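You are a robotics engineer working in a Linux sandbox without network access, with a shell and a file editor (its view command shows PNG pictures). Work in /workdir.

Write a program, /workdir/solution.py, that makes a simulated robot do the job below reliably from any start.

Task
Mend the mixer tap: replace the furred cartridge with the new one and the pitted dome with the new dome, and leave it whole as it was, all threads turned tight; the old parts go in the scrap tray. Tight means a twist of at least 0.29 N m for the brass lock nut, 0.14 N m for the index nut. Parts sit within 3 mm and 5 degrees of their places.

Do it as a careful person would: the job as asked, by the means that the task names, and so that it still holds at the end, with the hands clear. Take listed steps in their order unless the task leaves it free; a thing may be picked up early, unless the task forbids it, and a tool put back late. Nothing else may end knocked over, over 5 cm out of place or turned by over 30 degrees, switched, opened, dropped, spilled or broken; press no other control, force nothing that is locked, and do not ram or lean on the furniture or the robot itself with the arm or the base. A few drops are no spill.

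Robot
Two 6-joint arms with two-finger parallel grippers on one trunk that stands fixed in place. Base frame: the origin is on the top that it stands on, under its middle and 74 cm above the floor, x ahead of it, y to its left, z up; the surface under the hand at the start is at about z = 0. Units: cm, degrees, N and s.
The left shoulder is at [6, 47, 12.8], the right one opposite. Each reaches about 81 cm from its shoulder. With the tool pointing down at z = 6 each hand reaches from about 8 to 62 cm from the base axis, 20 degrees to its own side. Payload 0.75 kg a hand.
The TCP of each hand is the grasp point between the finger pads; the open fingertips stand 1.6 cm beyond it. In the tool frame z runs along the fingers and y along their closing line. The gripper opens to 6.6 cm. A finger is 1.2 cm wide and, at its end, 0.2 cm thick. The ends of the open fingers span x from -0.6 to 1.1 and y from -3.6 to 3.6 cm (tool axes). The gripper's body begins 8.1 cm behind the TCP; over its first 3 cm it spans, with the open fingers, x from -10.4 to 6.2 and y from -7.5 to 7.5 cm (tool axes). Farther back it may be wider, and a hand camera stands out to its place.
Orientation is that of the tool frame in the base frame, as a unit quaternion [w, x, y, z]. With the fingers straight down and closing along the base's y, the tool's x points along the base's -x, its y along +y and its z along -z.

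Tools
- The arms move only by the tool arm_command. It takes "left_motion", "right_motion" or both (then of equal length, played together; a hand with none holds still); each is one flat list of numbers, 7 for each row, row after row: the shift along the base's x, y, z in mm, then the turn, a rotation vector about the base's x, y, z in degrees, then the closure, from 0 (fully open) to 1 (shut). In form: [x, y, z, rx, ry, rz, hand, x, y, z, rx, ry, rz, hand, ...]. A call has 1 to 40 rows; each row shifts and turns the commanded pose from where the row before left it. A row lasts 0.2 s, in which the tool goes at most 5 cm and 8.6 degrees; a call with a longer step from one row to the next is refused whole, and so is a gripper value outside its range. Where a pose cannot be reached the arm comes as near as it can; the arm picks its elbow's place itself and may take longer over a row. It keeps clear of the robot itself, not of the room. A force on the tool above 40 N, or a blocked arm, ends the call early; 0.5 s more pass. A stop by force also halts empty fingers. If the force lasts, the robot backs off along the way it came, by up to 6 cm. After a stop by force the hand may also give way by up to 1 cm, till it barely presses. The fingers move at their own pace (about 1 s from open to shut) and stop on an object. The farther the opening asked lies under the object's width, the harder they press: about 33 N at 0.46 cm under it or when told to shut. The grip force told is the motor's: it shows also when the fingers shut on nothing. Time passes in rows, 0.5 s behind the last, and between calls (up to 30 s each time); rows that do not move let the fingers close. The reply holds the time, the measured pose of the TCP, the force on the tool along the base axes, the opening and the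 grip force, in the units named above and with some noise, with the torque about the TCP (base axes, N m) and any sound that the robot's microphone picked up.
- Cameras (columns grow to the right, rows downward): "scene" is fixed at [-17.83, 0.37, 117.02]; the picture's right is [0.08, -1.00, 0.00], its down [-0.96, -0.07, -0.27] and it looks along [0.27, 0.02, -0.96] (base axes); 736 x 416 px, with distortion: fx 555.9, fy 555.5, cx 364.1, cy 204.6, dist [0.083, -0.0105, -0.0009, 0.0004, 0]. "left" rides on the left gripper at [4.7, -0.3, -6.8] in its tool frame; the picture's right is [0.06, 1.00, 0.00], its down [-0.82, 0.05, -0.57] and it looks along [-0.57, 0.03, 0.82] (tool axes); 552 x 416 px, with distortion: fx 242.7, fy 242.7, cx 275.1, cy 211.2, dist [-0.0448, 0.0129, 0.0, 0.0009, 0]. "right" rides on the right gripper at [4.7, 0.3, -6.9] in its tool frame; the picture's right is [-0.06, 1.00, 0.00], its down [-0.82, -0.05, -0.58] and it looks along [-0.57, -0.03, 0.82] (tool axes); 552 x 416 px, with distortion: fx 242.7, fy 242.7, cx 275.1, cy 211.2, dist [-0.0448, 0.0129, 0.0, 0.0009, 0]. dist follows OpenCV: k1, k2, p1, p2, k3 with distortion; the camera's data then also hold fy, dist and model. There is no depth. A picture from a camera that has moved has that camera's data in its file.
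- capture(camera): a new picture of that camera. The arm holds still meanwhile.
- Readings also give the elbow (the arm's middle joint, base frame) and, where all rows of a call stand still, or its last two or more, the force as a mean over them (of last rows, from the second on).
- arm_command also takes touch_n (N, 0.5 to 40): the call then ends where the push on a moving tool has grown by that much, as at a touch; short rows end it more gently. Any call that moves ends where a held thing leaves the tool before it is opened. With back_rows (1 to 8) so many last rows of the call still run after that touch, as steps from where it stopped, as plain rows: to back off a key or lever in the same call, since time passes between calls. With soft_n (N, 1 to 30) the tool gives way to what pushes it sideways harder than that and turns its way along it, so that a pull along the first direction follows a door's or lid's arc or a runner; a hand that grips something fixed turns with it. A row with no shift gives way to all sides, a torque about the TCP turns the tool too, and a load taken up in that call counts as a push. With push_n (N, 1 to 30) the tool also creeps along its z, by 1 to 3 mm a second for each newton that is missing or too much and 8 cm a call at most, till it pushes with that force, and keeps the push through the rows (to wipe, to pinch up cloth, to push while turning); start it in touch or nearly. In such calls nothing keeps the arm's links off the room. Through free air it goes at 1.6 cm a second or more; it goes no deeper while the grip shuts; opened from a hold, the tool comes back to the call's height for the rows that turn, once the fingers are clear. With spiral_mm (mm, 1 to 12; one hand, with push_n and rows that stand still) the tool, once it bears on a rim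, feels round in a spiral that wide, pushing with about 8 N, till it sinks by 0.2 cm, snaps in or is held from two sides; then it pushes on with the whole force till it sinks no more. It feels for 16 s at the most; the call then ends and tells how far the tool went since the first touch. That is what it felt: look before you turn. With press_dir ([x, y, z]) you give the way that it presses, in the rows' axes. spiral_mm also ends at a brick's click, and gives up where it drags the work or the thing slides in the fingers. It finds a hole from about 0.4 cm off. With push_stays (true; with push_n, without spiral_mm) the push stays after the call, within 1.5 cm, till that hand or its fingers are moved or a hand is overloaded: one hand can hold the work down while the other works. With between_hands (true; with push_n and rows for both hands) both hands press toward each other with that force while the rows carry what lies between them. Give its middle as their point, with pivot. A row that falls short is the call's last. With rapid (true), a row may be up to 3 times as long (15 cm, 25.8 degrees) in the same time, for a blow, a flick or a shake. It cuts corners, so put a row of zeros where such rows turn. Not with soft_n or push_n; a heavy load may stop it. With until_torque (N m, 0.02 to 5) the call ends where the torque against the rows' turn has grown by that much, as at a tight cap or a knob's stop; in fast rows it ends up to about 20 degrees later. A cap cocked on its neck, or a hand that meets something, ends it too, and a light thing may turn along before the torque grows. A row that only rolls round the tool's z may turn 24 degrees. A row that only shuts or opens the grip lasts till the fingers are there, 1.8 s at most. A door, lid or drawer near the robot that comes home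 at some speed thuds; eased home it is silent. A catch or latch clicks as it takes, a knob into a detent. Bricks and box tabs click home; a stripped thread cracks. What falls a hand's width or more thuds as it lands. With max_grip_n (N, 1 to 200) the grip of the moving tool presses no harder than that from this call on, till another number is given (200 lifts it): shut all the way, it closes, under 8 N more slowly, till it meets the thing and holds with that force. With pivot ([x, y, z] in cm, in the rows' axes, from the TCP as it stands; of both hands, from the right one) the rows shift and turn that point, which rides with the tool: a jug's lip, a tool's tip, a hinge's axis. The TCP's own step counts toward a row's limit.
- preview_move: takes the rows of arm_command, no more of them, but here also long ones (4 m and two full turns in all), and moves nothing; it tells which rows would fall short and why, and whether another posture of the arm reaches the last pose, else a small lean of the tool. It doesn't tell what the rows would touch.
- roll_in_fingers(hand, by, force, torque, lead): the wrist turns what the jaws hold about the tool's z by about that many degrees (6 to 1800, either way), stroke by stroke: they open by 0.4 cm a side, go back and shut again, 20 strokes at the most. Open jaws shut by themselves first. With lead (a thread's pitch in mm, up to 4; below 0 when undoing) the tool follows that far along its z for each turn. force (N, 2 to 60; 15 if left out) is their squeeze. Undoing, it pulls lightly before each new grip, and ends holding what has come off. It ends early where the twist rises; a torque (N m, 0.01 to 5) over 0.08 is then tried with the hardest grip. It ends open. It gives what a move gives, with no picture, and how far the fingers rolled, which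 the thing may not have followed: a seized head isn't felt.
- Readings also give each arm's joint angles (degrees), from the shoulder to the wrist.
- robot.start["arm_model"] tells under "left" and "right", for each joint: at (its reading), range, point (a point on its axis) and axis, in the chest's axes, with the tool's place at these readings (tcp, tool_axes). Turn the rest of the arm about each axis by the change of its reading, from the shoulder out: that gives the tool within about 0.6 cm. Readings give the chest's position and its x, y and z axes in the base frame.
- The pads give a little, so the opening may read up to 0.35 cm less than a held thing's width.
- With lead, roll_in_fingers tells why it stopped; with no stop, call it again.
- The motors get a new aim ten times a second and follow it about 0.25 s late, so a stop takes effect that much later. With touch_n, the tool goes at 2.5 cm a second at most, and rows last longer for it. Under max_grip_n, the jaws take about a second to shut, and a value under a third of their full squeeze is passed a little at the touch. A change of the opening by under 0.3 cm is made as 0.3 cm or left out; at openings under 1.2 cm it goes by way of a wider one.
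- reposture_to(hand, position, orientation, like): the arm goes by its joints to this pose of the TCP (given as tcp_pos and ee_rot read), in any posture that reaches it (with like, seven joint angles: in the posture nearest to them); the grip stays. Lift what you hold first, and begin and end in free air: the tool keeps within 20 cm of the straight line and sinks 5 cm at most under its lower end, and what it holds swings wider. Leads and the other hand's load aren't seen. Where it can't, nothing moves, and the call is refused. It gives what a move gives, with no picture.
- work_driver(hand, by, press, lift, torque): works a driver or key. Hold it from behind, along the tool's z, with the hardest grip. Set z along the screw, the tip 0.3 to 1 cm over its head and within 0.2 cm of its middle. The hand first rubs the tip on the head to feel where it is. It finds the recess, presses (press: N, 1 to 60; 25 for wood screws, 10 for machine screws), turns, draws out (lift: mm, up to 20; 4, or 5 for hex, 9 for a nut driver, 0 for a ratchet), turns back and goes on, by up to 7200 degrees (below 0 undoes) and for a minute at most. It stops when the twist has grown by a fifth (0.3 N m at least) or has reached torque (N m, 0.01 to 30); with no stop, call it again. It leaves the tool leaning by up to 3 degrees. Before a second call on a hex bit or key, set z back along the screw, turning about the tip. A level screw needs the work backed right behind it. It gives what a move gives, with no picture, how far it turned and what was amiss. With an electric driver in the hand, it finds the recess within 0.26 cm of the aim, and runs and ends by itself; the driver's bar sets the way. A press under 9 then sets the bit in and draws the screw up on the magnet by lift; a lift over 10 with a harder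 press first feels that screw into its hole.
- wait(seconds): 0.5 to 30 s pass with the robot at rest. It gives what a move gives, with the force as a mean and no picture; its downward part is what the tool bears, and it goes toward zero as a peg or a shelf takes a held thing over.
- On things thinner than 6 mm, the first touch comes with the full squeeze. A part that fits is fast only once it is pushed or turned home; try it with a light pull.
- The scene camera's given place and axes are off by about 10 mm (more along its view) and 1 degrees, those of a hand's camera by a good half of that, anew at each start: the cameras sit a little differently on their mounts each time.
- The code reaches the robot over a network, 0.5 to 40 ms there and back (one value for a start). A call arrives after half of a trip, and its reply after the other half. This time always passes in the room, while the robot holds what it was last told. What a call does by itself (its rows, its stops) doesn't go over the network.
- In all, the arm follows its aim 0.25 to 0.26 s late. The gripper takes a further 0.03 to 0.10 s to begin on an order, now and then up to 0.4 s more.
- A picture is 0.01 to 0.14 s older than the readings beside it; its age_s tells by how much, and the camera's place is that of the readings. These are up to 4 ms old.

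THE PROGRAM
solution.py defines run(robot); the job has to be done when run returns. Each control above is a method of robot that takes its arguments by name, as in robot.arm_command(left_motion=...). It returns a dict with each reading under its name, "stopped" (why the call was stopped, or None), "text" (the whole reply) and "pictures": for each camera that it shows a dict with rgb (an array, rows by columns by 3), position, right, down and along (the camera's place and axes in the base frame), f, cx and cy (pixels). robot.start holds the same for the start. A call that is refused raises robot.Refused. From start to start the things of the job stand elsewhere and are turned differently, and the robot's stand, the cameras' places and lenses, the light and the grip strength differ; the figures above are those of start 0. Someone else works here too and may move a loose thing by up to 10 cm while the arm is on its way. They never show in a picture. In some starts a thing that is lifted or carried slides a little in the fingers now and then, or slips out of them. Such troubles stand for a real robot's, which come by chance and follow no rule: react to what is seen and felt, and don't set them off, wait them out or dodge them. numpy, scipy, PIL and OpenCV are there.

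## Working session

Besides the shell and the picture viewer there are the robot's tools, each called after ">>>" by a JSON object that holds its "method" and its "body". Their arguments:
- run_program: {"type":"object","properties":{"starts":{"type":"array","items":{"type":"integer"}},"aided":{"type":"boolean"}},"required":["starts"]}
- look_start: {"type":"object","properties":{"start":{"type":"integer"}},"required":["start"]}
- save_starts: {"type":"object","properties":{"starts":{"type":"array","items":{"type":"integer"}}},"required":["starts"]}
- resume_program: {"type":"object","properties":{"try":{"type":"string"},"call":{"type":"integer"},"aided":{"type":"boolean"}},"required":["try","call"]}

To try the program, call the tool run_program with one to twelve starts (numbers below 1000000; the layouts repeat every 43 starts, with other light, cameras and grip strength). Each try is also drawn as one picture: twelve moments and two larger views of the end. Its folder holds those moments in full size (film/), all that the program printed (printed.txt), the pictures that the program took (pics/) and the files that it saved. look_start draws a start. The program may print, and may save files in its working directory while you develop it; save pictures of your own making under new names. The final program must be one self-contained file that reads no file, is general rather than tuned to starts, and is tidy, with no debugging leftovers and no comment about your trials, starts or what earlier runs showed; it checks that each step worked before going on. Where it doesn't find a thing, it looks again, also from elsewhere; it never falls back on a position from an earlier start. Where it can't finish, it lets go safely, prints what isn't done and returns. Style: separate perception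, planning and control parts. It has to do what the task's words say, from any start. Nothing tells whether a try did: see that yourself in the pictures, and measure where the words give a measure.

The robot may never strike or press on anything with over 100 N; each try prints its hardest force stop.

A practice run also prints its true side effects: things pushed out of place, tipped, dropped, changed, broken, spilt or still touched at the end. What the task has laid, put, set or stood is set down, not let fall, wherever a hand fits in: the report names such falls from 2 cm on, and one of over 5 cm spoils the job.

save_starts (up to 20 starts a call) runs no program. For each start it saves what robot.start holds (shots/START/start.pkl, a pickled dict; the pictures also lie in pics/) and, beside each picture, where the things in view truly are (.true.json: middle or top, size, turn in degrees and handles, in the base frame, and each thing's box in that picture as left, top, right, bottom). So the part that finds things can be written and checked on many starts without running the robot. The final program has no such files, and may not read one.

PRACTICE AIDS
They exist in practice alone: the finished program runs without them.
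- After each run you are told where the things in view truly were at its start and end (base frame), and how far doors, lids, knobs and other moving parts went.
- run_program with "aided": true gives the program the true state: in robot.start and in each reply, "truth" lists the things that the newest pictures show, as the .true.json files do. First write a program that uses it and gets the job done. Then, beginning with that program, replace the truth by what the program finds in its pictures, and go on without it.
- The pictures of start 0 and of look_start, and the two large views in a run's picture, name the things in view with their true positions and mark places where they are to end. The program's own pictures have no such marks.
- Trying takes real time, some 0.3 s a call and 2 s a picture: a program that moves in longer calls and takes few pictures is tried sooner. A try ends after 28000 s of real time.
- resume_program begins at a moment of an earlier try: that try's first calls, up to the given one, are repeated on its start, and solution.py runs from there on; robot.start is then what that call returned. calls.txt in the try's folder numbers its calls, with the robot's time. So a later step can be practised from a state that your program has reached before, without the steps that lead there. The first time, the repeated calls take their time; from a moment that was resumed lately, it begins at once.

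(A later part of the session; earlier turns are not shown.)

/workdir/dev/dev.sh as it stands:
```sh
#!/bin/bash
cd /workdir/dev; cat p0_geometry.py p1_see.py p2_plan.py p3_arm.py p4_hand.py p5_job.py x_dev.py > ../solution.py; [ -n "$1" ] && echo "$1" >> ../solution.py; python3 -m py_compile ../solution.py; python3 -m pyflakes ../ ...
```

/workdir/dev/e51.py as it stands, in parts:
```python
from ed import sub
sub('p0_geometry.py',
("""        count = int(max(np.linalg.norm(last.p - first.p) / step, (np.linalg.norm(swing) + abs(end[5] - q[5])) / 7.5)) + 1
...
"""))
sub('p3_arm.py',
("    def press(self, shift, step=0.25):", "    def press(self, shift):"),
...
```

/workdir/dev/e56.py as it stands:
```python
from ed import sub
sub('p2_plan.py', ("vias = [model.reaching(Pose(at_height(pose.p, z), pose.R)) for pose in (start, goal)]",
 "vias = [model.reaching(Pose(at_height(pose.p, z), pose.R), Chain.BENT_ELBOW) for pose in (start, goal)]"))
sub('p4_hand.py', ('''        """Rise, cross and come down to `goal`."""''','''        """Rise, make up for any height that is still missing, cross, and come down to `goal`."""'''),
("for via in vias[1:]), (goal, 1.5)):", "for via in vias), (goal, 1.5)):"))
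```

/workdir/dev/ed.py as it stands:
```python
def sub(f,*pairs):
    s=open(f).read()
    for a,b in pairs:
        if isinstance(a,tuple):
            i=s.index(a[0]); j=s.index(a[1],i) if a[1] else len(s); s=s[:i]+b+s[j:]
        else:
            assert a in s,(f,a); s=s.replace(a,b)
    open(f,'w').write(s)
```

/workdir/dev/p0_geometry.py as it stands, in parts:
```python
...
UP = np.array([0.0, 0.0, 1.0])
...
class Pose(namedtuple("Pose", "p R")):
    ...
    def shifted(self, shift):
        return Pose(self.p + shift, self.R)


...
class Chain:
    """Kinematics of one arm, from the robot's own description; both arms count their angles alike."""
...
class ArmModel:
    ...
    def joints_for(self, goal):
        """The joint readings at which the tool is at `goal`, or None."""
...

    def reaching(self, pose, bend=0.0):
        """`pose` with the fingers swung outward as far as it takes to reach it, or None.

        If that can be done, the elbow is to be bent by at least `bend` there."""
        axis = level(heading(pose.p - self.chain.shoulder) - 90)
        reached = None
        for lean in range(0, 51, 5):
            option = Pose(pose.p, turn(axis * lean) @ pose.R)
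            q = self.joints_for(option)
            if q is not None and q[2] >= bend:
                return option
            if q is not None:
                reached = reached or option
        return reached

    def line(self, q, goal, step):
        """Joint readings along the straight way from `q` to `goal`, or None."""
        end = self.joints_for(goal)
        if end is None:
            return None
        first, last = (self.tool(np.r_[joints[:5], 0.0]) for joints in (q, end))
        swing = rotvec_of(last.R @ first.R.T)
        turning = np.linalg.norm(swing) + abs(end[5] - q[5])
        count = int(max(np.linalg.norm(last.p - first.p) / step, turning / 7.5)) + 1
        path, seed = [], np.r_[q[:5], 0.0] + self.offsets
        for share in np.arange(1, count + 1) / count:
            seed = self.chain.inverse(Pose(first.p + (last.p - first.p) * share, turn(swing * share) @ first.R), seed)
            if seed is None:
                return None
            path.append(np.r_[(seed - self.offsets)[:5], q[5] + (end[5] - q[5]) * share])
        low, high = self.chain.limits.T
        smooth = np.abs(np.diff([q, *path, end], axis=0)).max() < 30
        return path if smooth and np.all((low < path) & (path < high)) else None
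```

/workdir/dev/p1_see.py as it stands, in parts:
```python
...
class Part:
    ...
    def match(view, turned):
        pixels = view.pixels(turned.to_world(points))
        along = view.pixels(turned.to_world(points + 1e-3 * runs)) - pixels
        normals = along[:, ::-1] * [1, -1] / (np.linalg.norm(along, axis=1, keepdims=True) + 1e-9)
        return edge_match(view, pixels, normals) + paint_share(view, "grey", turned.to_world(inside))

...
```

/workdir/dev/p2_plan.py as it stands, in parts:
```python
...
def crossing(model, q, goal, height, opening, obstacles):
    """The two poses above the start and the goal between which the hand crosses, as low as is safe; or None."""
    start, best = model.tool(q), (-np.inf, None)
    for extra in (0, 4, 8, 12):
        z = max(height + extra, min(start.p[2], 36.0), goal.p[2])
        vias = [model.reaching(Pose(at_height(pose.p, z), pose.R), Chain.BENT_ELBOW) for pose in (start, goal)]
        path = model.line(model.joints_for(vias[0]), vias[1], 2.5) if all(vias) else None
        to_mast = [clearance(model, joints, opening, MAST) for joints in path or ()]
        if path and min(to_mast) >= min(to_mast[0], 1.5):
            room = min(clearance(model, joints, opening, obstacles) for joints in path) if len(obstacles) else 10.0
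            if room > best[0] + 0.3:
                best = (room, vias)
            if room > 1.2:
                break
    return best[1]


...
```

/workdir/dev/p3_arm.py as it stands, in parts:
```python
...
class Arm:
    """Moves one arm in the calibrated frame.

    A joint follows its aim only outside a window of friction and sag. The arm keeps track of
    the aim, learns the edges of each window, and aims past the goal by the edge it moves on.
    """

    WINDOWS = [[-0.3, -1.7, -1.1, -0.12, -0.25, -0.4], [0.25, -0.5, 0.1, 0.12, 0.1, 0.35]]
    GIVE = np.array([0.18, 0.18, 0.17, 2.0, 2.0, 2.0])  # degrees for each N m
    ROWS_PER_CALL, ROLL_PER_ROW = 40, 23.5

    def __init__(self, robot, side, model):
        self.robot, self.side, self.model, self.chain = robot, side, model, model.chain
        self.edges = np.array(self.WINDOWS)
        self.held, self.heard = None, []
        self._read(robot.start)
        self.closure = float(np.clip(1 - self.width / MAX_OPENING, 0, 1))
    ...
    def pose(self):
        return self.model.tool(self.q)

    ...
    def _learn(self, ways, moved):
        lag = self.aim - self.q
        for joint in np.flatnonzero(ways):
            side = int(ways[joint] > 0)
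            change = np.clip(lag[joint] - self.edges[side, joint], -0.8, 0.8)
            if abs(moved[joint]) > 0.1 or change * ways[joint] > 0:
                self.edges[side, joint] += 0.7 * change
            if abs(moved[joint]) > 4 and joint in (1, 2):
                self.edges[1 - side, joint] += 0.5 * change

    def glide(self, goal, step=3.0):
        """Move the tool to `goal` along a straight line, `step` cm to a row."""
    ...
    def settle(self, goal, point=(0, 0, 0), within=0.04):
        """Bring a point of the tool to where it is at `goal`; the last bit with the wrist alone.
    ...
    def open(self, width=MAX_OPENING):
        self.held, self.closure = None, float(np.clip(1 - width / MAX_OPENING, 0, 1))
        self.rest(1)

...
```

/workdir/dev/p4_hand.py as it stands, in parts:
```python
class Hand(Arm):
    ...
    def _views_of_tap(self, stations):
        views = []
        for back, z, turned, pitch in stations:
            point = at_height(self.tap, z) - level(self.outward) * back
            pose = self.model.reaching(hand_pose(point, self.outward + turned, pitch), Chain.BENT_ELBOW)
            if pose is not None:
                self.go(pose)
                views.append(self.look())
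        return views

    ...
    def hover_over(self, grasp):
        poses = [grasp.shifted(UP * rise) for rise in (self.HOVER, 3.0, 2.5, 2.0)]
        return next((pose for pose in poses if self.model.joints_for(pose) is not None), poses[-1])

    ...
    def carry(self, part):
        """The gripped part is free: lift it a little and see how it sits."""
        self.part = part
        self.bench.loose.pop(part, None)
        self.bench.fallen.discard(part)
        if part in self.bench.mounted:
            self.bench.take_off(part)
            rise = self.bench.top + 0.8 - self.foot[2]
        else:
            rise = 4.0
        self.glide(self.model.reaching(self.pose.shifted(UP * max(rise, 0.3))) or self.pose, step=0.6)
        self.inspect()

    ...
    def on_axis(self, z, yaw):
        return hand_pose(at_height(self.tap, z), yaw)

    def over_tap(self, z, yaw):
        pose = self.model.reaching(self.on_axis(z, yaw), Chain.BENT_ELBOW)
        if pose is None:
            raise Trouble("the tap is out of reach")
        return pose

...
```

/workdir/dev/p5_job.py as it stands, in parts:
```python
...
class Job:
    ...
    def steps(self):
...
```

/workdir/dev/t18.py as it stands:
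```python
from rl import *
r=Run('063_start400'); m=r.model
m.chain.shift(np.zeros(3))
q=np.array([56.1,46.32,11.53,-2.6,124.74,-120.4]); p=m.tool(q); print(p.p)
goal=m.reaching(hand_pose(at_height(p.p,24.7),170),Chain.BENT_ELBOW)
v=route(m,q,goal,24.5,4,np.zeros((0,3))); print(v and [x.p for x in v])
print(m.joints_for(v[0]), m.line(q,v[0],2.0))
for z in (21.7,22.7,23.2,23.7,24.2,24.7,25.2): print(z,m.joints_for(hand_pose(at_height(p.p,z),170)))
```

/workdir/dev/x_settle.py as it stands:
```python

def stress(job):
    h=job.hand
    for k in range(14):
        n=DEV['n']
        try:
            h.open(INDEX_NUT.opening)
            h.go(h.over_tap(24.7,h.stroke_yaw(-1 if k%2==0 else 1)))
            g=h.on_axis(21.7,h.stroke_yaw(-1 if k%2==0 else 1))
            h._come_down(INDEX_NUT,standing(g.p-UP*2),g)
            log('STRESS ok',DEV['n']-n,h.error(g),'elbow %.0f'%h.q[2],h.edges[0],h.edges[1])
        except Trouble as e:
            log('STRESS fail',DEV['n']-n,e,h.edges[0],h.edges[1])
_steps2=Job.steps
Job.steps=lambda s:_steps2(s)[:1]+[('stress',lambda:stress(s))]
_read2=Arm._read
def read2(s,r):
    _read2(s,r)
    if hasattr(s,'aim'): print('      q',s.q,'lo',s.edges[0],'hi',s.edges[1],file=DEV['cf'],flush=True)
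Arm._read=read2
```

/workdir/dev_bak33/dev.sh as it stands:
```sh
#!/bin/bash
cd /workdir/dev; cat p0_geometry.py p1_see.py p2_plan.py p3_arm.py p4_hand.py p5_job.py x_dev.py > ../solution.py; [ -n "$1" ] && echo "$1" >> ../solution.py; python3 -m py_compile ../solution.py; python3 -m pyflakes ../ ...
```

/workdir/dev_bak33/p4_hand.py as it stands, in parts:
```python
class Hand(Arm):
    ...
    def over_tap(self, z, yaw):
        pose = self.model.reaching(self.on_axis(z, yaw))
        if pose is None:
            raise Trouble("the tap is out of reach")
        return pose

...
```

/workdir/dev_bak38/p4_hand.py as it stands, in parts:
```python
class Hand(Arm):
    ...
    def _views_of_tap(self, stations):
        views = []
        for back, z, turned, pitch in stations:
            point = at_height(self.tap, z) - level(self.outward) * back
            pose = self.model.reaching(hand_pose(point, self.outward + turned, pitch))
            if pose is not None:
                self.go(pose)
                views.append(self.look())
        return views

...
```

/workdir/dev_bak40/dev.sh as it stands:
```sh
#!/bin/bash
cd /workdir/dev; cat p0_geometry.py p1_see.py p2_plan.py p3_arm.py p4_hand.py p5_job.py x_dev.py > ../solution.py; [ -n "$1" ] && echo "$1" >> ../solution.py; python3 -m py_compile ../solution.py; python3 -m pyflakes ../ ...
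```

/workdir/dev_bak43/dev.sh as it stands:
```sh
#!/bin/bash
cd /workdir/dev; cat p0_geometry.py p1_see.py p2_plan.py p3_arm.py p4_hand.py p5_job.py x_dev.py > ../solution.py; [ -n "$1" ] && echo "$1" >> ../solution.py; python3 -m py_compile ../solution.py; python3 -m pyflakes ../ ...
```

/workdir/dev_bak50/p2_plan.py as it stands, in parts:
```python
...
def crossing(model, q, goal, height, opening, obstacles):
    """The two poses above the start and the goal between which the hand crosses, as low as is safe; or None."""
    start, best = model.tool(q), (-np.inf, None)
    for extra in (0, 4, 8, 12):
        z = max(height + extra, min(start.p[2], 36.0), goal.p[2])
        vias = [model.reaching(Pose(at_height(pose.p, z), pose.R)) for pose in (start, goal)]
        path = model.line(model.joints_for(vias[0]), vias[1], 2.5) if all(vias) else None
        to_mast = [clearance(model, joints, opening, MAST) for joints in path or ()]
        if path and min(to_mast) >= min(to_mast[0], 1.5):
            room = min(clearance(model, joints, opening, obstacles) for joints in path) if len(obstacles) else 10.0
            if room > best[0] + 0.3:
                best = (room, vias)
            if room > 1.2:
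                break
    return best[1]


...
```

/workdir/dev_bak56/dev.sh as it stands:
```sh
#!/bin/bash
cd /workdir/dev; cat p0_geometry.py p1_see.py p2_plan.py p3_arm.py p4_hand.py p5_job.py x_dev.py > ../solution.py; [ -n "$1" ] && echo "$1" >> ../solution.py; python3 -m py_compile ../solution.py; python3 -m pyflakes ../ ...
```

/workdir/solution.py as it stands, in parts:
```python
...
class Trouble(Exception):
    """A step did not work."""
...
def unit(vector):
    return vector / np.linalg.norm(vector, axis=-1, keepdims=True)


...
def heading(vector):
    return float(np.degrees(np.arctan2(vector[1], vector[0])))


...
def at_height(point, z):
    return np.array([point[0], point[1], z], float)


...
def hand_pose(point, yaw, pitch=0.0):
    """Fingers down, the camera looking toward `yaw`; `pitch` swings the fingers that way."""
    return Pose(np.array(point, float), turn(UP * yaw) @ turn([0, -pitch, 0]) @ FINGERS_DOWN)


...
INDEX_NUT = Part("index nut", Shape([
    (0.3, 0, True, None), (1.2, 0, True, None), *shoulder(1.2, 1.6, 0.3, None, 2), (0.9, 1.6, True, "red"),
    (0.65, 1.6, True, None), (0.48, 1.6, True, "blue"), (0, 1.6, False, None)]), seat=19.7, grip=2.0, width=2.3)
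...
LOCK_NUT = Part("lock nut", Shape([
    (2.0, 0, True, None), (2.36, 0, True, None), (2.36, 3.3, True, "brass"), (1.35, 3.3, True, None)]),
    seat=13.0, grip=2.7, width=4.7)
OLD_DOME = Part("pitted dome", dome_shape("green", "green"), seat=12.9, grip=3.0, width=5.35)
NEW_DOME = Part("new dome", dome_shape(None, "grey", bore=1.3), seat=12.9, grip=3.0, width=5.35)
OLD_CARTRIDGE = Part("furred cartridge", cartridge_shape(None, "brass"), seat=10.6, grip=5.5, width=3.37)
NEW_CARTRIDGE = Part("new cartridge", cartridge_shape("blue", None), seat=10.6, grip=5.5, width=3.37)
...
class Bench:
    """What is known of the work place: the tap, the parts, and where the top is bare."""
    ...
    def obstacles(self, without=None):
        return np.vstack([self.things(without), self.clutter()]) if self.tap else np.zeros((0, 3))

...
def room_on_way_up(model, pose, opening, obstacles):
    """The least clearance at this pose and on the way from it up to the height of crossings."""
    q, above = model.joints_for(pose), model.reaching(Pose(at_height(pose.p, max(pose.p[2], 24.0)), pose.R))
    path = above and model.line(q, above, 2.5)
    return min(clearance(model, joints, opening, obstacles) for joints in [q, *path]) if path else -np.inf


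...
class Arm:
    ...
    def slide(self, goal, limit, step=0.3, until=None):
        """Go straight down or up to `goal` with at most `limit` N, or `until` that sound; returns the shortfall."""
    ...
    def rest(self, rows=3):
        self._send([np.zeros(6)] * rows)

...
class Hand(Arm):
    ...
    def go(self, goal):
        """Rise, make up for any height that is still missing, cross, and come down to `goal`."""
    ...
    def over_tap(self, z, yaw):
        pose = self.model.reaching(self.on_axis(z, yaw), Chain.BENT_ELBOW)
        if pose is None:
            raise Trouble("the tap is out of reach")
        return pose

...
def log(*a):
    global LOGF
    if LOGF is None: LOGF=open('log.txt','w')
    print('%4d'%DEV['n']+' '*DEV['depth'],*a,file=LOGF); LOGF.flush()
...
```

```bash
cd /workdir/dev; python3 - <<'E'
from ed import sub
sub('p0_geometry.py',("def reaching(self, pose, bend=0.0):","def reaching(self, pose, bend=Chain.BENT_ELBOW):"),
('''        path, seed = [], np.r_[q[:5], 0.0] + self.offsets
''','''        path, seed = [], np.r_[q[:5], 0.0] + self.offsets
        seed[2] = max(seed[2], Chain.BENT_ELBOW)  # from a straight elbow the search may bend it the wrong way
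'''),
('''    def reaching(self''','''    def at_ease(self, pose):
        """Whether the arm reaches this pose with its elbow bent enough for fine moves."""
        q = self.joints_for(pose)
        return q is not None and q[2] >= Chain.BENT_ELBOW

    def reaching(self'''))
sub('p2_plan.py',("pose.R), Chain.BENT_ELBOW) for pose in (start, goal)]","pose.R)) for pose in (start, goal)]"))
sub('p3_arm.py',('''        lag = self.aim - self.q
        for joint in np.flatnonzero(ways):''','''        if min(self.q[2], self.aim[2]) < Chain.BENT_ELBOW - 4:  # there the joints part from the aim for other reasons
            return
        lag = self.aim - self.q
        for joint in np.flatnonzero(ways):'''),
('''                self.edges[1 - side, joint] += 0.5 * change
''','''                self.edges[1 - side, joint] += 0.5 * change
        self.edges = self.WINDOWS + np.clip(self.edges - self.WINDOWS, -self.DOUBT, self.DOUBT)
'''),
('''    GIVE = np''','''    DOUBT = np.array([0.6, 1.4, 1.2, 0.6, 0.8, 0.8])  # how far the true edges may lie from those
    GIVE = np'''))
sub('p4_hand.py',("self.outward + turned, pitch), Chain.BENT_ELBOW)","self.outward + turned, pitch))"),
("self.model.reaching(self.on_axis(z, yaw), Chain.BENT_ELBOW)","self.model.reaching(self.on_axis(z, yaw))"),
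("return next((pose for pose in poses if self.model.joints_for(pose) is not None), poses[-1])","return next(filter(self.model.at_ease, poses), poses[-1])"),
("self.model.reaching(self.pose.shifted(UP * max(rise, 0.3)))","self.model.reaching(self.pose.shifted(UP * max(rise, 0.3)), bend=0.0)"))
E
grep -n "reaching(" p?_*.py; python3 t18.py | head -3; cd ..; python3 - <<'E'
import glob,re,collections
import numpy as np
L=[]
for f in glob.glob('runs/05[2-5]_*/steps.txt'):
    for l in open(f):
        m=re.match(r'(\d+) (\w) (\S+) \[(.*?)\].*w (\S+) lag \[(.*?)\]',l)
        if m and 'settle' in m[3] and float(m[4].split()[2])<23: L.append(np.array(m[6].split(),float))
L=np.array(L); np.set_printoptions(precision=2,suppress=True); print(len(L)); print(np.percentile(L,[0.1,1,10,90,99,99.9],axis=0))
E
```

```text
p0_geometry.py:250:    def reaching(self, pose, bend=Chain.BENT_ELBOW):
p2_plan.py:220:    q, above = model.joints_for(pose), model.reaching(Pose(at_height(pose.p, max(pose.p[2], 24.0)), pose.R))
p2_plan.py:366:        vias = [model.reaching(Pose(at_height(pose.p, z), pose.R)) for pose in (start, goal)]
p4_hand.py:99:            pose = self.model.reaching(hand_pose(point, self.outward + turned, pitch))
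p4_hand.py:244:        self.glide(self.model.reaching(self.pose.shifted(UP * max(rise, 0.3)), bend=0.0) or self.pose, step=0.6)
p4_hand.py:298:        pose = self.model.reaching(self.on_axis(z, yaw))
p4_hand.py:343:        self.go(self.model.reaching(above) or above)
p4_hand.py:400:        self.glide(self.model.reaching(above) or above, step=0.8)
p5_job.py:421:        hand.go(hand.model.reaching(above) or above)
[34.06 -3.89 25.27]
[array([34.06, -3.89, 25.27]), array([34.06, -3.89, 25.27])]
[  56.1    32.71   37.36   -2.6   107.52 -120.4 ] [array([  56.1 ,   32.71,   37.36,   -2.6 ,  107.52, -120.4 ])]
7177
[[-0.55 -2.76 -2.49 -0.77 -0.98 -0.74]
 [-0.44 -2.43 -1.54 -0.41 -0.75 -0.59]
 [-0.28 -2.02 -0.98 -0.21 -0.44 -0.34]
 [ 0.27 -0.44  0.06  0.28  0.35  0.34]
 [ 0.43 -0.09  0.6   0.48  0.75  0.59]
 [ 0.55  0.13  1.07  0.58  1.22  0.8 ]]
```

```bash
cd /workdir/dev; sed -i 's/DOUBT = np.array(\[0.6, 1.4, 1.2, 0.6, 0.8, 0.8\])/DOUBT = np.array([0.8, 1.5, 1.5, 0.8, 1.0, 1.0])/' p3_arm.py; python3 - <<'E'
from ed import sub
sub('x_settle.py',("            g=h.on_axis","""            if k>=8:
                h.go(h.over_tap(25.0,h.outward)); n1=DEV['n']; h.settle(h.on_axis(24.1+0.1*(k-8),h.outward),(0,0,3),within=0.15); log('STRESS high',DEV['n']-n1,'elbow %.0f'%h.q[2],h.aim-h.q); continue
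            g=h.on_axis"""))
E
./dev.sh; cat x_settle.py >> ../solution.py
```

```text
(no output)
```

>>> {"method": "run_program", "body": {"starts": [400,357,271,314,267,310], "aided": true}}

```text
start 400: the program ran to its end; ended at 401 s after 236 calls; force stops 0; side effects: none; picture: runs/064_start400/film.png
truly, at the start (base frame, cm): new cartridge middle [32.0, 10.9, 5.0], turned 52.0 degrees; new dome middle [18.8, -0.1, 2.2], turned -117.0 degrees; tap lever middle [32.3, -2.0, 19.0], turned -150.0 degrees; index nut middle [34.0, -5.0, 20.5], turned -150.0 degrees; pitted dome middle [34.0, -5.0, 15.1], turned -150.0 degrees; mixer scrap top [40.9, -22.5, 0.4], turned -82.0 degrees; tap leaflet middle [52.3, 33.4, 13.3], turned -110.0 degrees; scrap tray middle [40.9, -22.5, 1.3], turned -82.0 degrees; large float middle [15.0, -29.0, 1.3], turned -79.0 degrees
truly, at the end (base frame, cm): new cartridge middle [32.0, 10.9, 5.0], turned 52.0 degrees; new dome middle [18.8, -0.1, 2.2], turned -117.0 degrees; tap lever middle [32.3, -2.0, 19.0], turned -150.0 degrees; index nut middle [34.0, -5.0, 20.5], turned -150.0 degrees; pitted dome middle [34.0, -5.0, 15.1], turned -150.0 degrees; mixer scrap top [40.9, -22.5, 0.4], turned -82.0 degrees; tap leaflet middle [52.3, 33.4, 13.3], turned -110.0 degrees; large float middle [15.0, -29.0, 1.3], turned -79.0 degrees; small float middle [7.0, -65.0, 1.1], turned -7.0 degrees
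The tap is mended.

start 357: the program ran to its end; ended at 396 s after 232 calls; force stops 0; side effects: none; picture: runs/064_start357/film.png
truly, at the start (base frame, cm): new cartridge middle [31.9, 10.9, 5.0], turned 52.0 degrees; new dome middle [18.8, -0.1, 2.2], turned -117.0 degrees; tap lever middle [32.3, -2.0, 19.0], turned -150.0 degrees; index nut middle [34.0, -5.0, 20.5], turned -150.0 degrees; pitted dome middle [34.0, -5.0, 15.1], turned -150.0 degrees; mixer scrap top [40.9, -22.5, 0.4], turned -82.0 degrees; scrap tray middle [40.9, -22.5, 1.3], turned -82.0 degrees; tap leaflet middle [52.3, 33.4, 13.3], turned -110.0 degrees; large float middle [15.0, -29.0, 1.3], turned -79.0 degrees
truly, at the end (base frame, cm): new cartridge middle [31.9, 10.9, 5.0], turned 52.0 degrees; new dome middle [18.8, -0.1, 2.2], turned -117.0 degrees; tap lever middle [32.3, -2.0, 19.0], turned -150.0 degrees; index nut middle [34.0, -5.0, 20.5], turned -150.0 degrees; pitted dome middle [34.0, -5.0, 15.1], turned -150.0 degrees; mixer scrap top [40.9, -22.5, 0.4], turned -82.0 degrees; tap leaflet middle [52.3, 33.4, 13.3], turned -110.0 degrees; large float middle [15.0, -29.0, 1.3], turned -79.0 degrees
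The tap is mended.

start 271: the program ran to its end; ended at 353 s after 202 calls; force stops 0; side effects: none; picture: runs/064_start271/film.png
truly, at the start (base frame, cm): new cartridge middle [32.0, 10.9, 5.0], turned 52.0 degrees; new dome middle [18.8, -0.1, 2.2], turned -117.0 degrees; tap lever middle [32.3, -2.0, 19.0], turned -150.0 degrees; index nut middle [34.0, -5.0, 20.5], turned -150.0 degrees; pitted dome middle [34.0, -5.0, 15.1], turned -150.0 degrees; mixer scrap top [40.9, -22.5, 0.4], turned -82.0 degrees; tap leaflet middle [52.3, 33.4, 13.3], turned -110.0 degrees; large float middle [15.0, -29.0, 1.3], turned -79.0 degrees; scrap tray middle [40.9, -22.5, 1.3], turned -82.0 degrees
truly, at the end (base frame, cm): new cartridge middle [32.0, 10.9, 5.0], turned 52.0 degrees; new dome middle [18.8, -0.1, 2.2], turned -117.0 degrees; tap lever middle [32.3, -2.0, 19.0], turned -150.0 degrees; index nut middle [34.0, -5.0, 20.5], turned -150.0 degrees; pitted dome middle [34.0, -5.0, 15.1], turned -150.0 degrees; mixer scrap top [40.9, -22.5, 0.4], turned -82.0 degrees; tap leaflet middle [52.3, 33.4, 13.3], turned -110.0 degrees; large float middle [15.0, -29.0, 1.3], turned -79.0 degrees
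The tap is mended.

start 314: the program ran to its end; ended at 410 s after 245 calls; force stops 0; side effects: none; picture: runs/064_start314/film.png
truly, at the start (base frame, cm): new cartridge middle [32.0, 10.9, 5.0], turned 52.0 degrees; new dome middle [18.8, -0.1, 2.2], turned -117.0 degrees; tap lever middle [32.3, -2.0, 19.0], turned -150.0 degrees; index nut middle [34.0, -5.0, 20.5], turned -150.0 degrees; pitted dome middle [34.0, -5.0, 15.1], turned -150.0 degrees; mixer scrap top [40.9, -22.5, 0.4], turned -82.0 degrees; tap leaflet middle [52.3, 33.4, 13.3], turned -110.0 degrees; large float middle [15.0, -29.0, 1.3], turned -79.0 degrees; scrap tray middle [40.9, -22.5, 1.3], turned -82.0 degrees
truly, at the end (base frame, cm): new cartridge middle [32.0, 10.9, 5.0], turned 52.0 degrees; new dome middle [18.8, -0.1, 2.2], turned -117.0 degrees; tap lever middle [32.3, -2.0, 19.0], turned -150.0 degrees; index nut middle [34.0, -5.0, 20.5], turned -150.0 degrees; pitted dome middle [34.0, -5.0, 15.1], turned -150.0 degrees; mixer scrap top [40.9, -22.5, 0.4], turned -82.0 degrees; tap leaflet middle [52.3, 33.4, 13.3], turned -110.0 degrees; large float middle [15.0, -29.0, 1.3], turned -79.0 degrees
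The tap is mended.

start 267: the program ran to its end; ended at 422 s after 256 calls; force stops 0; side effects: none; picture: runs/064_start267/film.png
truly, at the start (base frame, cm): new cartridge middle [31.4, -18.4, 5.0], turned 125.0 degrees; new dome middle [49.3, -12.5, 2.2], turned -105.0 degrees; tap lever middle [32.3, -2.0, 19.0], turned -150.0 degrees; index nut middle [34.0, -5.0, 20.5], turned -150.0 degrees; pitted dome middle [34.0, -5.0, 15.1], turned -150.0 degrees; mixer scrap top [37.1, -37.9, 0.4], turned -97.0 degrees; large float middle [15.0, -29.0, 1.3], turned -79.0 degrees; scrap tray middle [37.1, -37.9, 1.3], turned -97.0 degrees
truly, at the end (base frame, cm): new cartridge middle [31.4, -18.4, 5.0], turned 125.0 degrees; new dome middle [49.3, -12.5, 2.2], turned -105.0 degrees; tap lever middle [32.3, -2.0, 19.0], turned -150.0 degrees; index nut middle [34.0, -5.0, 20.5], turned -150.0 degrees; pitted dome middle [34.0, -5.0, 15.1], turned -150.0 degrees; mixer scrap top [37.1, -37.9, 0.4], turned -97.0 degrees; scrap tray middle [37.1, -37.9, 1.3], turned -97.0 degrees; large float middle [15.0, -29.0, 1.3], turned -79.0 degrees
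The tap is mended.

start 310: the program ran to its end; ended at 393 s after 234 calls; force stops 0; side effects: none; picture: runs/064_start310/film.png
truly, at the start (base frame, cm): new cartridge middle [31.4, -18.4, 5.0], turned 125.0 degrees; new dome middle [49.3, -12.5, 2.2], turned -105.0 degrees; tap lever middle [32.3, -2.0, 19.0], turned -150.0 degrees; index nut middle [34.0, -5.0, 20.5], turned -150.0 degrees; pitted dome middle [34.0, -5.0, 15.1], turned -150.0 degrees; mixer scrap top [37.1, -37.9, 0.4], turned -97.0 degrees; large float middle [15.0, -29.0, 1.3], turned -79.0 degrees; scrap tray middle [37.1, -37.9, 1.3], turned -97.0 degrees
truly, at the end (base frame, cm): new cartridge middle [31.4, -18.4, 5.0], turned 125.0 degrees; new dome middle [49.3, -12.5, 2.2], turned -105.0 degrees; tap lever middle [32.3, -2.0, 19.0], turned -150.0 degrees; index nut middle [34.0, -5.0, 20.5], turned -150.0 degrees; pitted dome middle [34.0, -5.0, 15.1], turned -150.0 degrees; mixer scrap top [37.1, -37.9, 0.4], turned -97.0 degrees; scrap tray middle [37.1, -37.9, 1.3], turned -97.0 degrees; large float middle [15.0, -29.0, 1.3], turned -79.0 degrees
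The tap is mended.
```

```bash
cd /workdir; for s in 400 357 271 314 267 310; do echo $s; grep -h "STRESS\|TROUBLE\|TEXT" runs/064_start$s/log.txt | cut -c1-150; done
```

```text
400
  81 STRESS ok 14 [ 0.03  0.03 -0.04] elbow 38 [-0.14 -1.95  0.16 -0.06  0.09 -0.34] [ 0.27 -0.79 -0.38 -0.12 -0.15  0.5 ]
 102 STRESS ok 21 [-0.05  0.   -0.25] elbow 37 [-0.29 -2.   -0.87 -0.09  0.22 -0.32] [ 0.29 -0.32 -0.28  0.1   0.07  0.2 ]
 115 STRESS ok 13 [-0.02 -0.04 -0.15] elbow 37 [-0.3  -2.26 -0.47 -0.15 -0.56 -0.35] [ 0.25 -0.61  0.07 -0.17 -0.21  0.26]
 127 STRESS ok 12 [ 0.01 -0.    0.01] elbow 37 [-0.3  -1.93 -0.95 -0.07  0.09 -0.37] [ 0.25 -0.62 -0.22  0.15 -0.13  0.17]
 139 STRESS ok 12 [ 0.02  0.04 -0.01] elbow 37 [-0.3  -1.54 -1.   -0.14  0.17 -0.4 ] [ 0.25 -0.99 -0.8  -0.05 -0.19  0.38]
 151 STRESS ok 12 [-0.03  0.01 -0.18] elbow 37 [-0.29 -1.92 -0.91  0.09 -0.05 -0.37] [ 0.24 -1.   -0.18  0.04 -0.73  0.31]
 167 STRESS ok 16 [ 0.03  0.05 -0.09] elbow 37 [-0.24 -2.04 -1.48  0.04 -0.06 -0.16] [ 0.31 -0.36 -0.56  0.01 -0.12  0.22]
 187 STRESS ok 20 [ 0.01  0.01 -0.02] elbow 38 [-0.25 -1.95 -0.31  0.13 -0.25 -0.36] [ 0.24 -0.82 -0.03  0.19 -0.25  0.22]
 193 STRESS high 1 elbow 23 [-0.16 -0.78 -0.51  0.03 -0.27 -0.26]
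 200 STRESS high 1 elbow 22 [ 0.04 -0.78 -0.39  0.01 -0.38 -0.1 ]
 206 STRESS high 1 elbow 20 [ 0.1  -1.09  0.1   0.04 -0.44  0.01]
 212 STRESS high 1 elbow 19 [-0.38 -1.37  0.84  0.06 -0.96 -0.04]
 217 STRESS high 1 elbow 21 [-0.41  0.4  -2.62  0.1   0.93  0.07]
 228 STRESS high 7 elbow 18 [-0.43 -0.5  -0.79  0.01 -0.03  0.1 ]
357
  83 STRESS ok 15 [ 0.01 -0.01 -0.27] elbow 38 [-0.16 -2.17 -0.32 -0.04 -0.08 -0.27] [-0.02 -0.56  0.01  0.16 -0.21  0.27]
  97 STRESS ok 14 [ 0.02 -0.01  0.03] elbow 38 [-0.34 -1.95 -0.93 -0.14  0.03 -0.37] [ 0.25 -0.66 -0.4   0.36  0.42  0.18]
 113 STRESS ok 16 [-0.02 -0.01 -0.06] elbow 37 [-0.31 -2.1  -0.9  -0.12 -0.42 -0.34] [ 0.25 -0.67  0.08  0.03 -0.02  0.32]
 128 STRESS ok 15 [-0.03 -0.04  0.02] elbow 37 [-0.28 -1.67 -0.73 -0.12  0.29 -0.3 ] [ 0.25 -0.69 -0.76  0.09 -0.29  0.34]
 141 STRESS ok 13 [ 0.01 -0.05 -0.04] elbow 37 [-0.3  -2.21 -0.37 -0.15 -0.48 -0.51] [ 0.25 -0.92  0.38  0.06 -0.53  0.23]
 155 STRESS ok 14 [-0.05 -0.01  0.03] elbow 38 [-0.15 -1.8  -0.78  0.12  0.1  -0.29] [ 0.26 -0.83 -0.49  0.29  0.    0.35]
 168 STRESS ok 13 [ 0.03  0.03 -0.14] elbow 38 [-0.3  -2.26 -1.06 -0.14 -0.17 -0.41] [ 0.25 -0.49  0.25  0.12  0.03  0.25]
 181 STRESS ok 13 [-0.04 -0.02  0.02] elbow 37 [-0.35 -1.91 -1.56 -0.03  0.22 -0.44] [ 0.25 -0.19 -0.37  0.12  0.07  0.13]
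 193 STRESS high 6 elbow 23 [-0.18 -2.1   0.36 -0.04 -0.82  0.51]
 199 STRESS high 1 elbow 21 [-0.17 -1.41  0.8   0.09 -0.93  0.26]
 207 STRESS high 4 elbow 22 [-0.26 -0.51 -0.46 -0.02 -0.14  0.24]
 212 STRESS high 1 elbow 18 [-0.4  -1.74  1.38  0.23 -1.21  0.17]
 217 STRESS high 1 elbow 19 [ 0.05 -0.99  0.12  0.22 -0.57  0.32]
 225 STRESS high 4 elbow 15 [-0.27 -3.    1.47  0.23 -1.14  0.34]
271
  80 STRESS ok 10 [ 0.05 -0.    0.08] elbow 38 [-0.31 -1.29 -0.9   0.16  0.53 -0.32] [ 0.23 -0.76 -1.2   0.3   0.28  0.08]
  90 STRESS ok 10 [-0.03 -0.01  0.06] elbow 38 [-0.3  -1.69 -1.01 -0.04  0.24 -0.42] [ 0.25 -0.4  -0.74  0.22  0.31  0.01]
 101 STRESS ok 11 [-0.02 -0.04 -0.06] elbow 38 [-0.23 -2.04 -0.48 -0.08 -0.29 -0.24] [ 0.21 -0.65  0.02 -0.01 -0.09  0.32]
 109 STRESS ok 8 [ 0.01  0.02 -0.02] elbow 38 [-0.33 -1.88 -1.15  0.11 -0.15 -0.36] [ 0.25 -0.34 -0.19  0.01  0.14  0.06]
 118 STRESS ok 9 [-0.   -0.05  0.03] elbow 38 [-0.23 -1.77 -1.26  0.03  0.1  -0.24] [ 0.25 -0.16 -0.55 -0.05  0.37  0.25]
 130 STRESS ok 12 [ 0.06 -0.01 -0.02] elbow 38 [-0.2  -1.83 -0.52 -0.02  0.03 -0.28] [ 0.29 -0.62 -0.36  0.34 -0.08  0.25]
 151 STRESS ok 21 [ 0.04  0.06 -0.23] elbow 36 [-0.22 -1.67 -0.74 -0.16 -0.44 -0.15] [ 0.19 -0.72 -0.61 -0.04  0.06  0.47]
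 160 STRESS ok 9 [-0.03 -0.02  0.06] elbow 38 [-0.27 -1.6  -1.64 -0.1   0.39 -0.36] [ 0.25  0.01 -0.81  0.07  0.65  0.23]
 166 STRESS high 1 elbow 23 [-0.26 -0.86 -0.24  0.17 -0.1   0.29]
 172 STRESS high 1 elbow 22 [-0.14 -1.41  0.8  -0.14 -0.85  0.17]
 177 STRESS high 1 elbow 22 [-0.32 -1.03 -0.09  0.13 -0.34 -0.34]
 182 STRESS high 1 elbow 22 [-0.45  0.15 -2.33  0.12  0.95  0.1 ]
 189 STRESS high 3 elbow 18 [-0.42 -1.47  1.    0.21 -0.89  0.29]
 194 STRESS high 1 elbow 19 [-0.15 -0.19 -1.46  0.31  0.28  0.12]
314
  83 STRESS ok 14 [0.03 0.05 0.29] elbow 38 [-0.23 -2.28 -0.64 -0.28 -0.11 -0.35] [ 0.37 -0.65  0.75  0.09  0.16  0.4 ]
  92 STRESS ok 9 [-0.02 -0.02 -0.01] elbow 37 [-0.28 -2.26 -1.89  0.06 -0.11 -0.4 ] [ 0.25 -0.69  0.08  0.13  0.66  0.21]
 105 STRESS ok 13 [-0.03 -0.03 -0.  ] elbow 38 [-0.3  -2.31 -0.75 -0.02 -0.34 -0.4 ] [ 0.25 -0.62  0.27  0.06  0.47  0.35]
 121 STRESS ok 16 [0.01 0.02 0.13] elbow 38 [-0.28 -2.18 -1.29 -0.07  0.05 -0.33] [ 0.14 -0.22  0.21 -0.04  0.58  0.21]
 146 STRESS ok 25 [-0.01 -0.   -0.19] elbow 37 [-0.24 -1.76 -0.56 -0.2  -0.27 -0.26] [ 0.28 -0.38 -0.98  0.06 -0.19  0.35]
 156 STRESS ok 10 [ 0.02 -0.03 -0.02] elbow 38 [-0.3  -2.02 -1.19  0.12  0.   -0.26] [ 0.25 -0.34 -0.28  0.21  0.42  0.21]
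 169 STRESS ok 13 [ 0.02  0.   -0.16] elbow 38 [-0.28 -2.5  -0.97  0.   -0.2  -0.33] [ 0.21 -0.91  0.22  0.22 -0.07  0.42]
 182 STRESS ok 13 [0.03 0.01 0.07] elbow 38 [-0.38 -2.18 -1.06  0.07 -0.43 -0.4 ] [ 0.13 -0.74  0.37  0.21  0.06  0.07]
 192 STRESS high 3 elbow 24 [-0.32 -1.61 -1.07  0.26  0.33  0.49]
 198 STRESS high 1 elbow 22 [ 0.17 -0.98  0.25  0.11 -0.7   0.08]
 208 STRESS high 6 elbow 24 [-0.14 -1.08 -2.01 -0.01  0.85  0.  ]
 219 STRESS high 7 elbow 22 [-0.17 -0.33 -1.92 -0.07  0.59  0.45]
 229 STRESS high 5 elbow 20 [-0.17  0.48 -2.29 -0.13  0.86 -0.37]
 237 STRESS high 4 elbow 14 [-0.17 -3.35  3.25  0.13 -2.09 -0.2 ]
267
  85 STRESS ok 19 [-0.01  0.01  0.18] elbow 42 [-0.15 -1.42 -2.25  0.13  0.31 -0.01] [ 0.21 -0.45 -0.9   0.32  0.13  0.44]
 102 STRESS ok 17 [ 0.03 -0.01  0.06] elbow 41 [-0.3  -2.01 -1.03 -0.   -0.1  -0.1 ] [ 0.26 -1.13  0.21  0.17 -0.46  0.44]
 120 STRESS ok 18 [ 0.02  0.04 -0.29] elbow 42 [-0.3  -2.22 -1.06  0.12 -0.59 -0.31] [ 0.25 -0.51  0.28 -0.01  0.04  0.16]
 147 STRESS ok 27 [-0.01 -0.   -0.12] elbow 42 [-0.3  -1.9  -0.41  0.12  0.03 -0.59] [ 0.25 -1.23 -0.05  0.15 -0.46  0.23]
 161 STRESS ok 14 [ 0.03  0.05 -0.04] elbow 42 [-0.3  -1.65 -1.52 -0.03  0.   -0.21] [ 0.25 -0.67 -0.69  0.07  0.69  0.44]
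 170 STRESS ok 9 [0.01 0.05 0.06] elbow 42 [-0.3  -1.5  -1.67 -0.01  0.36 -0.45] [ 0.25 -0.5  -0.79  0.12  0.29  0.36]
 188 STRESS ok 18 [ 0.07  0.02 -0.01] elbow 42 [-0.3  -1.56 -2.04 -0.31  0.09  0.05] [ 0.25 -0.04 -0.17  0.01  0.55  0.36]
 200 STRESS ok 12 [-0.    0.04  0.02] elbow 42 [-0.3  -2.54  0.02 -0.12 -0.26 -0.31] [ 0.25 -1.23  0.89  0.34 -0.37  0.15]
 215 STRESS high 10 elbow 31 [-0.02 -1.45 -1.72  0.09  0.44 -0.23]
 223 STRESS high 2 elbow 29 [ 0.25 -0.76 -0.61  0.03 -0.2  -0.26]
 230 STRESS high 2 elbow 30 [ 0.22 -0.53 -1.06 -0.03  0.06  0.46]
 236 STRESS high 2 elbow 29 [ 0.21 -1.08  0.54  0.07 -0.67  0.11]
 244 STRESS high 4 elbow 30 [ 0.16 -1.78 -0.59  0.2   0.2   0.16]
 249 STRESS high 1 elbow 29 [ 0.27 -0.41 -1.3   0.12  0.44  0.22]
310
  74 STRESS ok 5 [-0.02 -0.03  0.08] elbow 42 [-0.32 -2.24 -1.14 -0.14 -0.52 -0.38] [ 0.44 -0.07  0.54  0.01  0.37  0.16]
  94 STRESS ok 20 [-0.02  0.04  0.07] elbow 42 [-0.3  -1.67 -1.17  0.03  0.33 -0.14] [ 0.25 -0.08 -0.87  0.17  0.02  0.33]
 109 STRESS ok 15 [-0.03 -0.02 -0.13] elbow 42 [-0.3  -1.77 -0.18 -0.17  0.04 -0.21] [ 0.25 -0.84 -0.5   0.08 -0.17  0.31]
 121 STRESS ok 12 [-0.04  0.03  0.17] elbow 42 [-0.3  -1.7  -1.78  0.08  0.04 -0.18] [ 0.18 -0.44 -0.54  0.13  0.35  0.17]
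 140 STRESS ok 19 [ 0.04  0.02 -0.03] elbow 42 [-0.3  -2.28 -0.54 -0.34 -0.12 -0.4 ] [ 0.25 -1.23 -0.06  0.13  0.18  0.38]
 153 STRESS ok 13 [ 0.02 -0.03  0.11] elbow 42 [-0.3  -1.61 -1.29 -0.01  0.49 -0.44] [ 0.25 -0.66 -0.79  0.15  0.08  0.35]
 165 STRESS ok 12 [-0.02  0.01  0.  ] elbow 42 [-0.3  -2.33 -0.64 -0.23 -0.38 -0.14] [ 0.25 -0.52  0.43  0.04  0.19  0.33]
 179 STRESS ok 14 [-0.02 -0.01  0.05] elbow 41 [-0.3  -2.   -0.86  0.12 -0.47 -0.25] [ 0.25 -0.99 -0.02  0.02 -0.04  0.19]
 189 STRESS high 2 elbow 30 [-0.01 -0.66 -1.15 -0.03  0.42  0.51]
 196 STRESS high 2 elbow 31 [-0.03 -0.78 -0.07  0.12 -0.08 -0.18]
 205 STRESS high 3 elbow 30 [ 0.   -0.2  -0.9  -0.01  0.37 -0.04]
 214 STRESS high 3 elbow 30 [ 0.26 -0.42 -1.4  -0.08  0.01 -0.38]
 221 STRESS high 1 elbow 29 [ 0.29  0.16 -2.37  0.23  0.61  0.25]
 227 STRESS high 1 elbow 27 [ 0.29 -0.67 -0.73  0.08  0.04 -0.31]
```

```bash
cd /workdir/dev; cat > x_gap.py <<'E'

def knock(job):
    h=job.hand; part=h.part; b=job.bench; start=int(os.getcwd().split('start')[-1])
    want={411:LOCK_NUT,368:LOCK_NUT,325:INDEX_NUT,402:LOCK_NUT,403:INDEX_NUT,360:OLD_DOME,406:OLD_CARTRIDGE,363:LOCK_NUT}[start]
    if part is not want or DEV.get('gap'): return
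    DEV['gap']=1; c,d=b.loose[NEW_CARTRIDGE].p,b.loose[NEW_DOME].p
    spot=c+unit(d-c)*(1.9+part.shape.radius)
    for z,t in itertools.product(np.arange(1.5,14),(0,180)):
        goal=hand_pose(at_height(spot,z+part.grip),heading(d-c)+t); q=h.model.joints_for(goal)
        if q is not None and abs(q[5])<160 and room_on_way_up(h.model,goal,part.width+1.4,b.obstacles())>0.5: break
    h.go(goal.shifted(UP*10)); h.settle(goal.shifted(UP*10),within=0.1); h.slide(goal,4.0,0.7); log('GAP',part.name,h.foot); h.open(min(6.6,part.width+1.4)); h.rest(8); raise Trouble('test drop')
_nb=Bench.neighbours
def nb(s,p):
    r=_nb(s,p); log('NEIGHBOURS',p.name,[x.name for x in r]); return r
Bench.neighbours=nb
E
./dev.sh; cat x_gap.py >> ../solution.py
```

```text
(no output)
```

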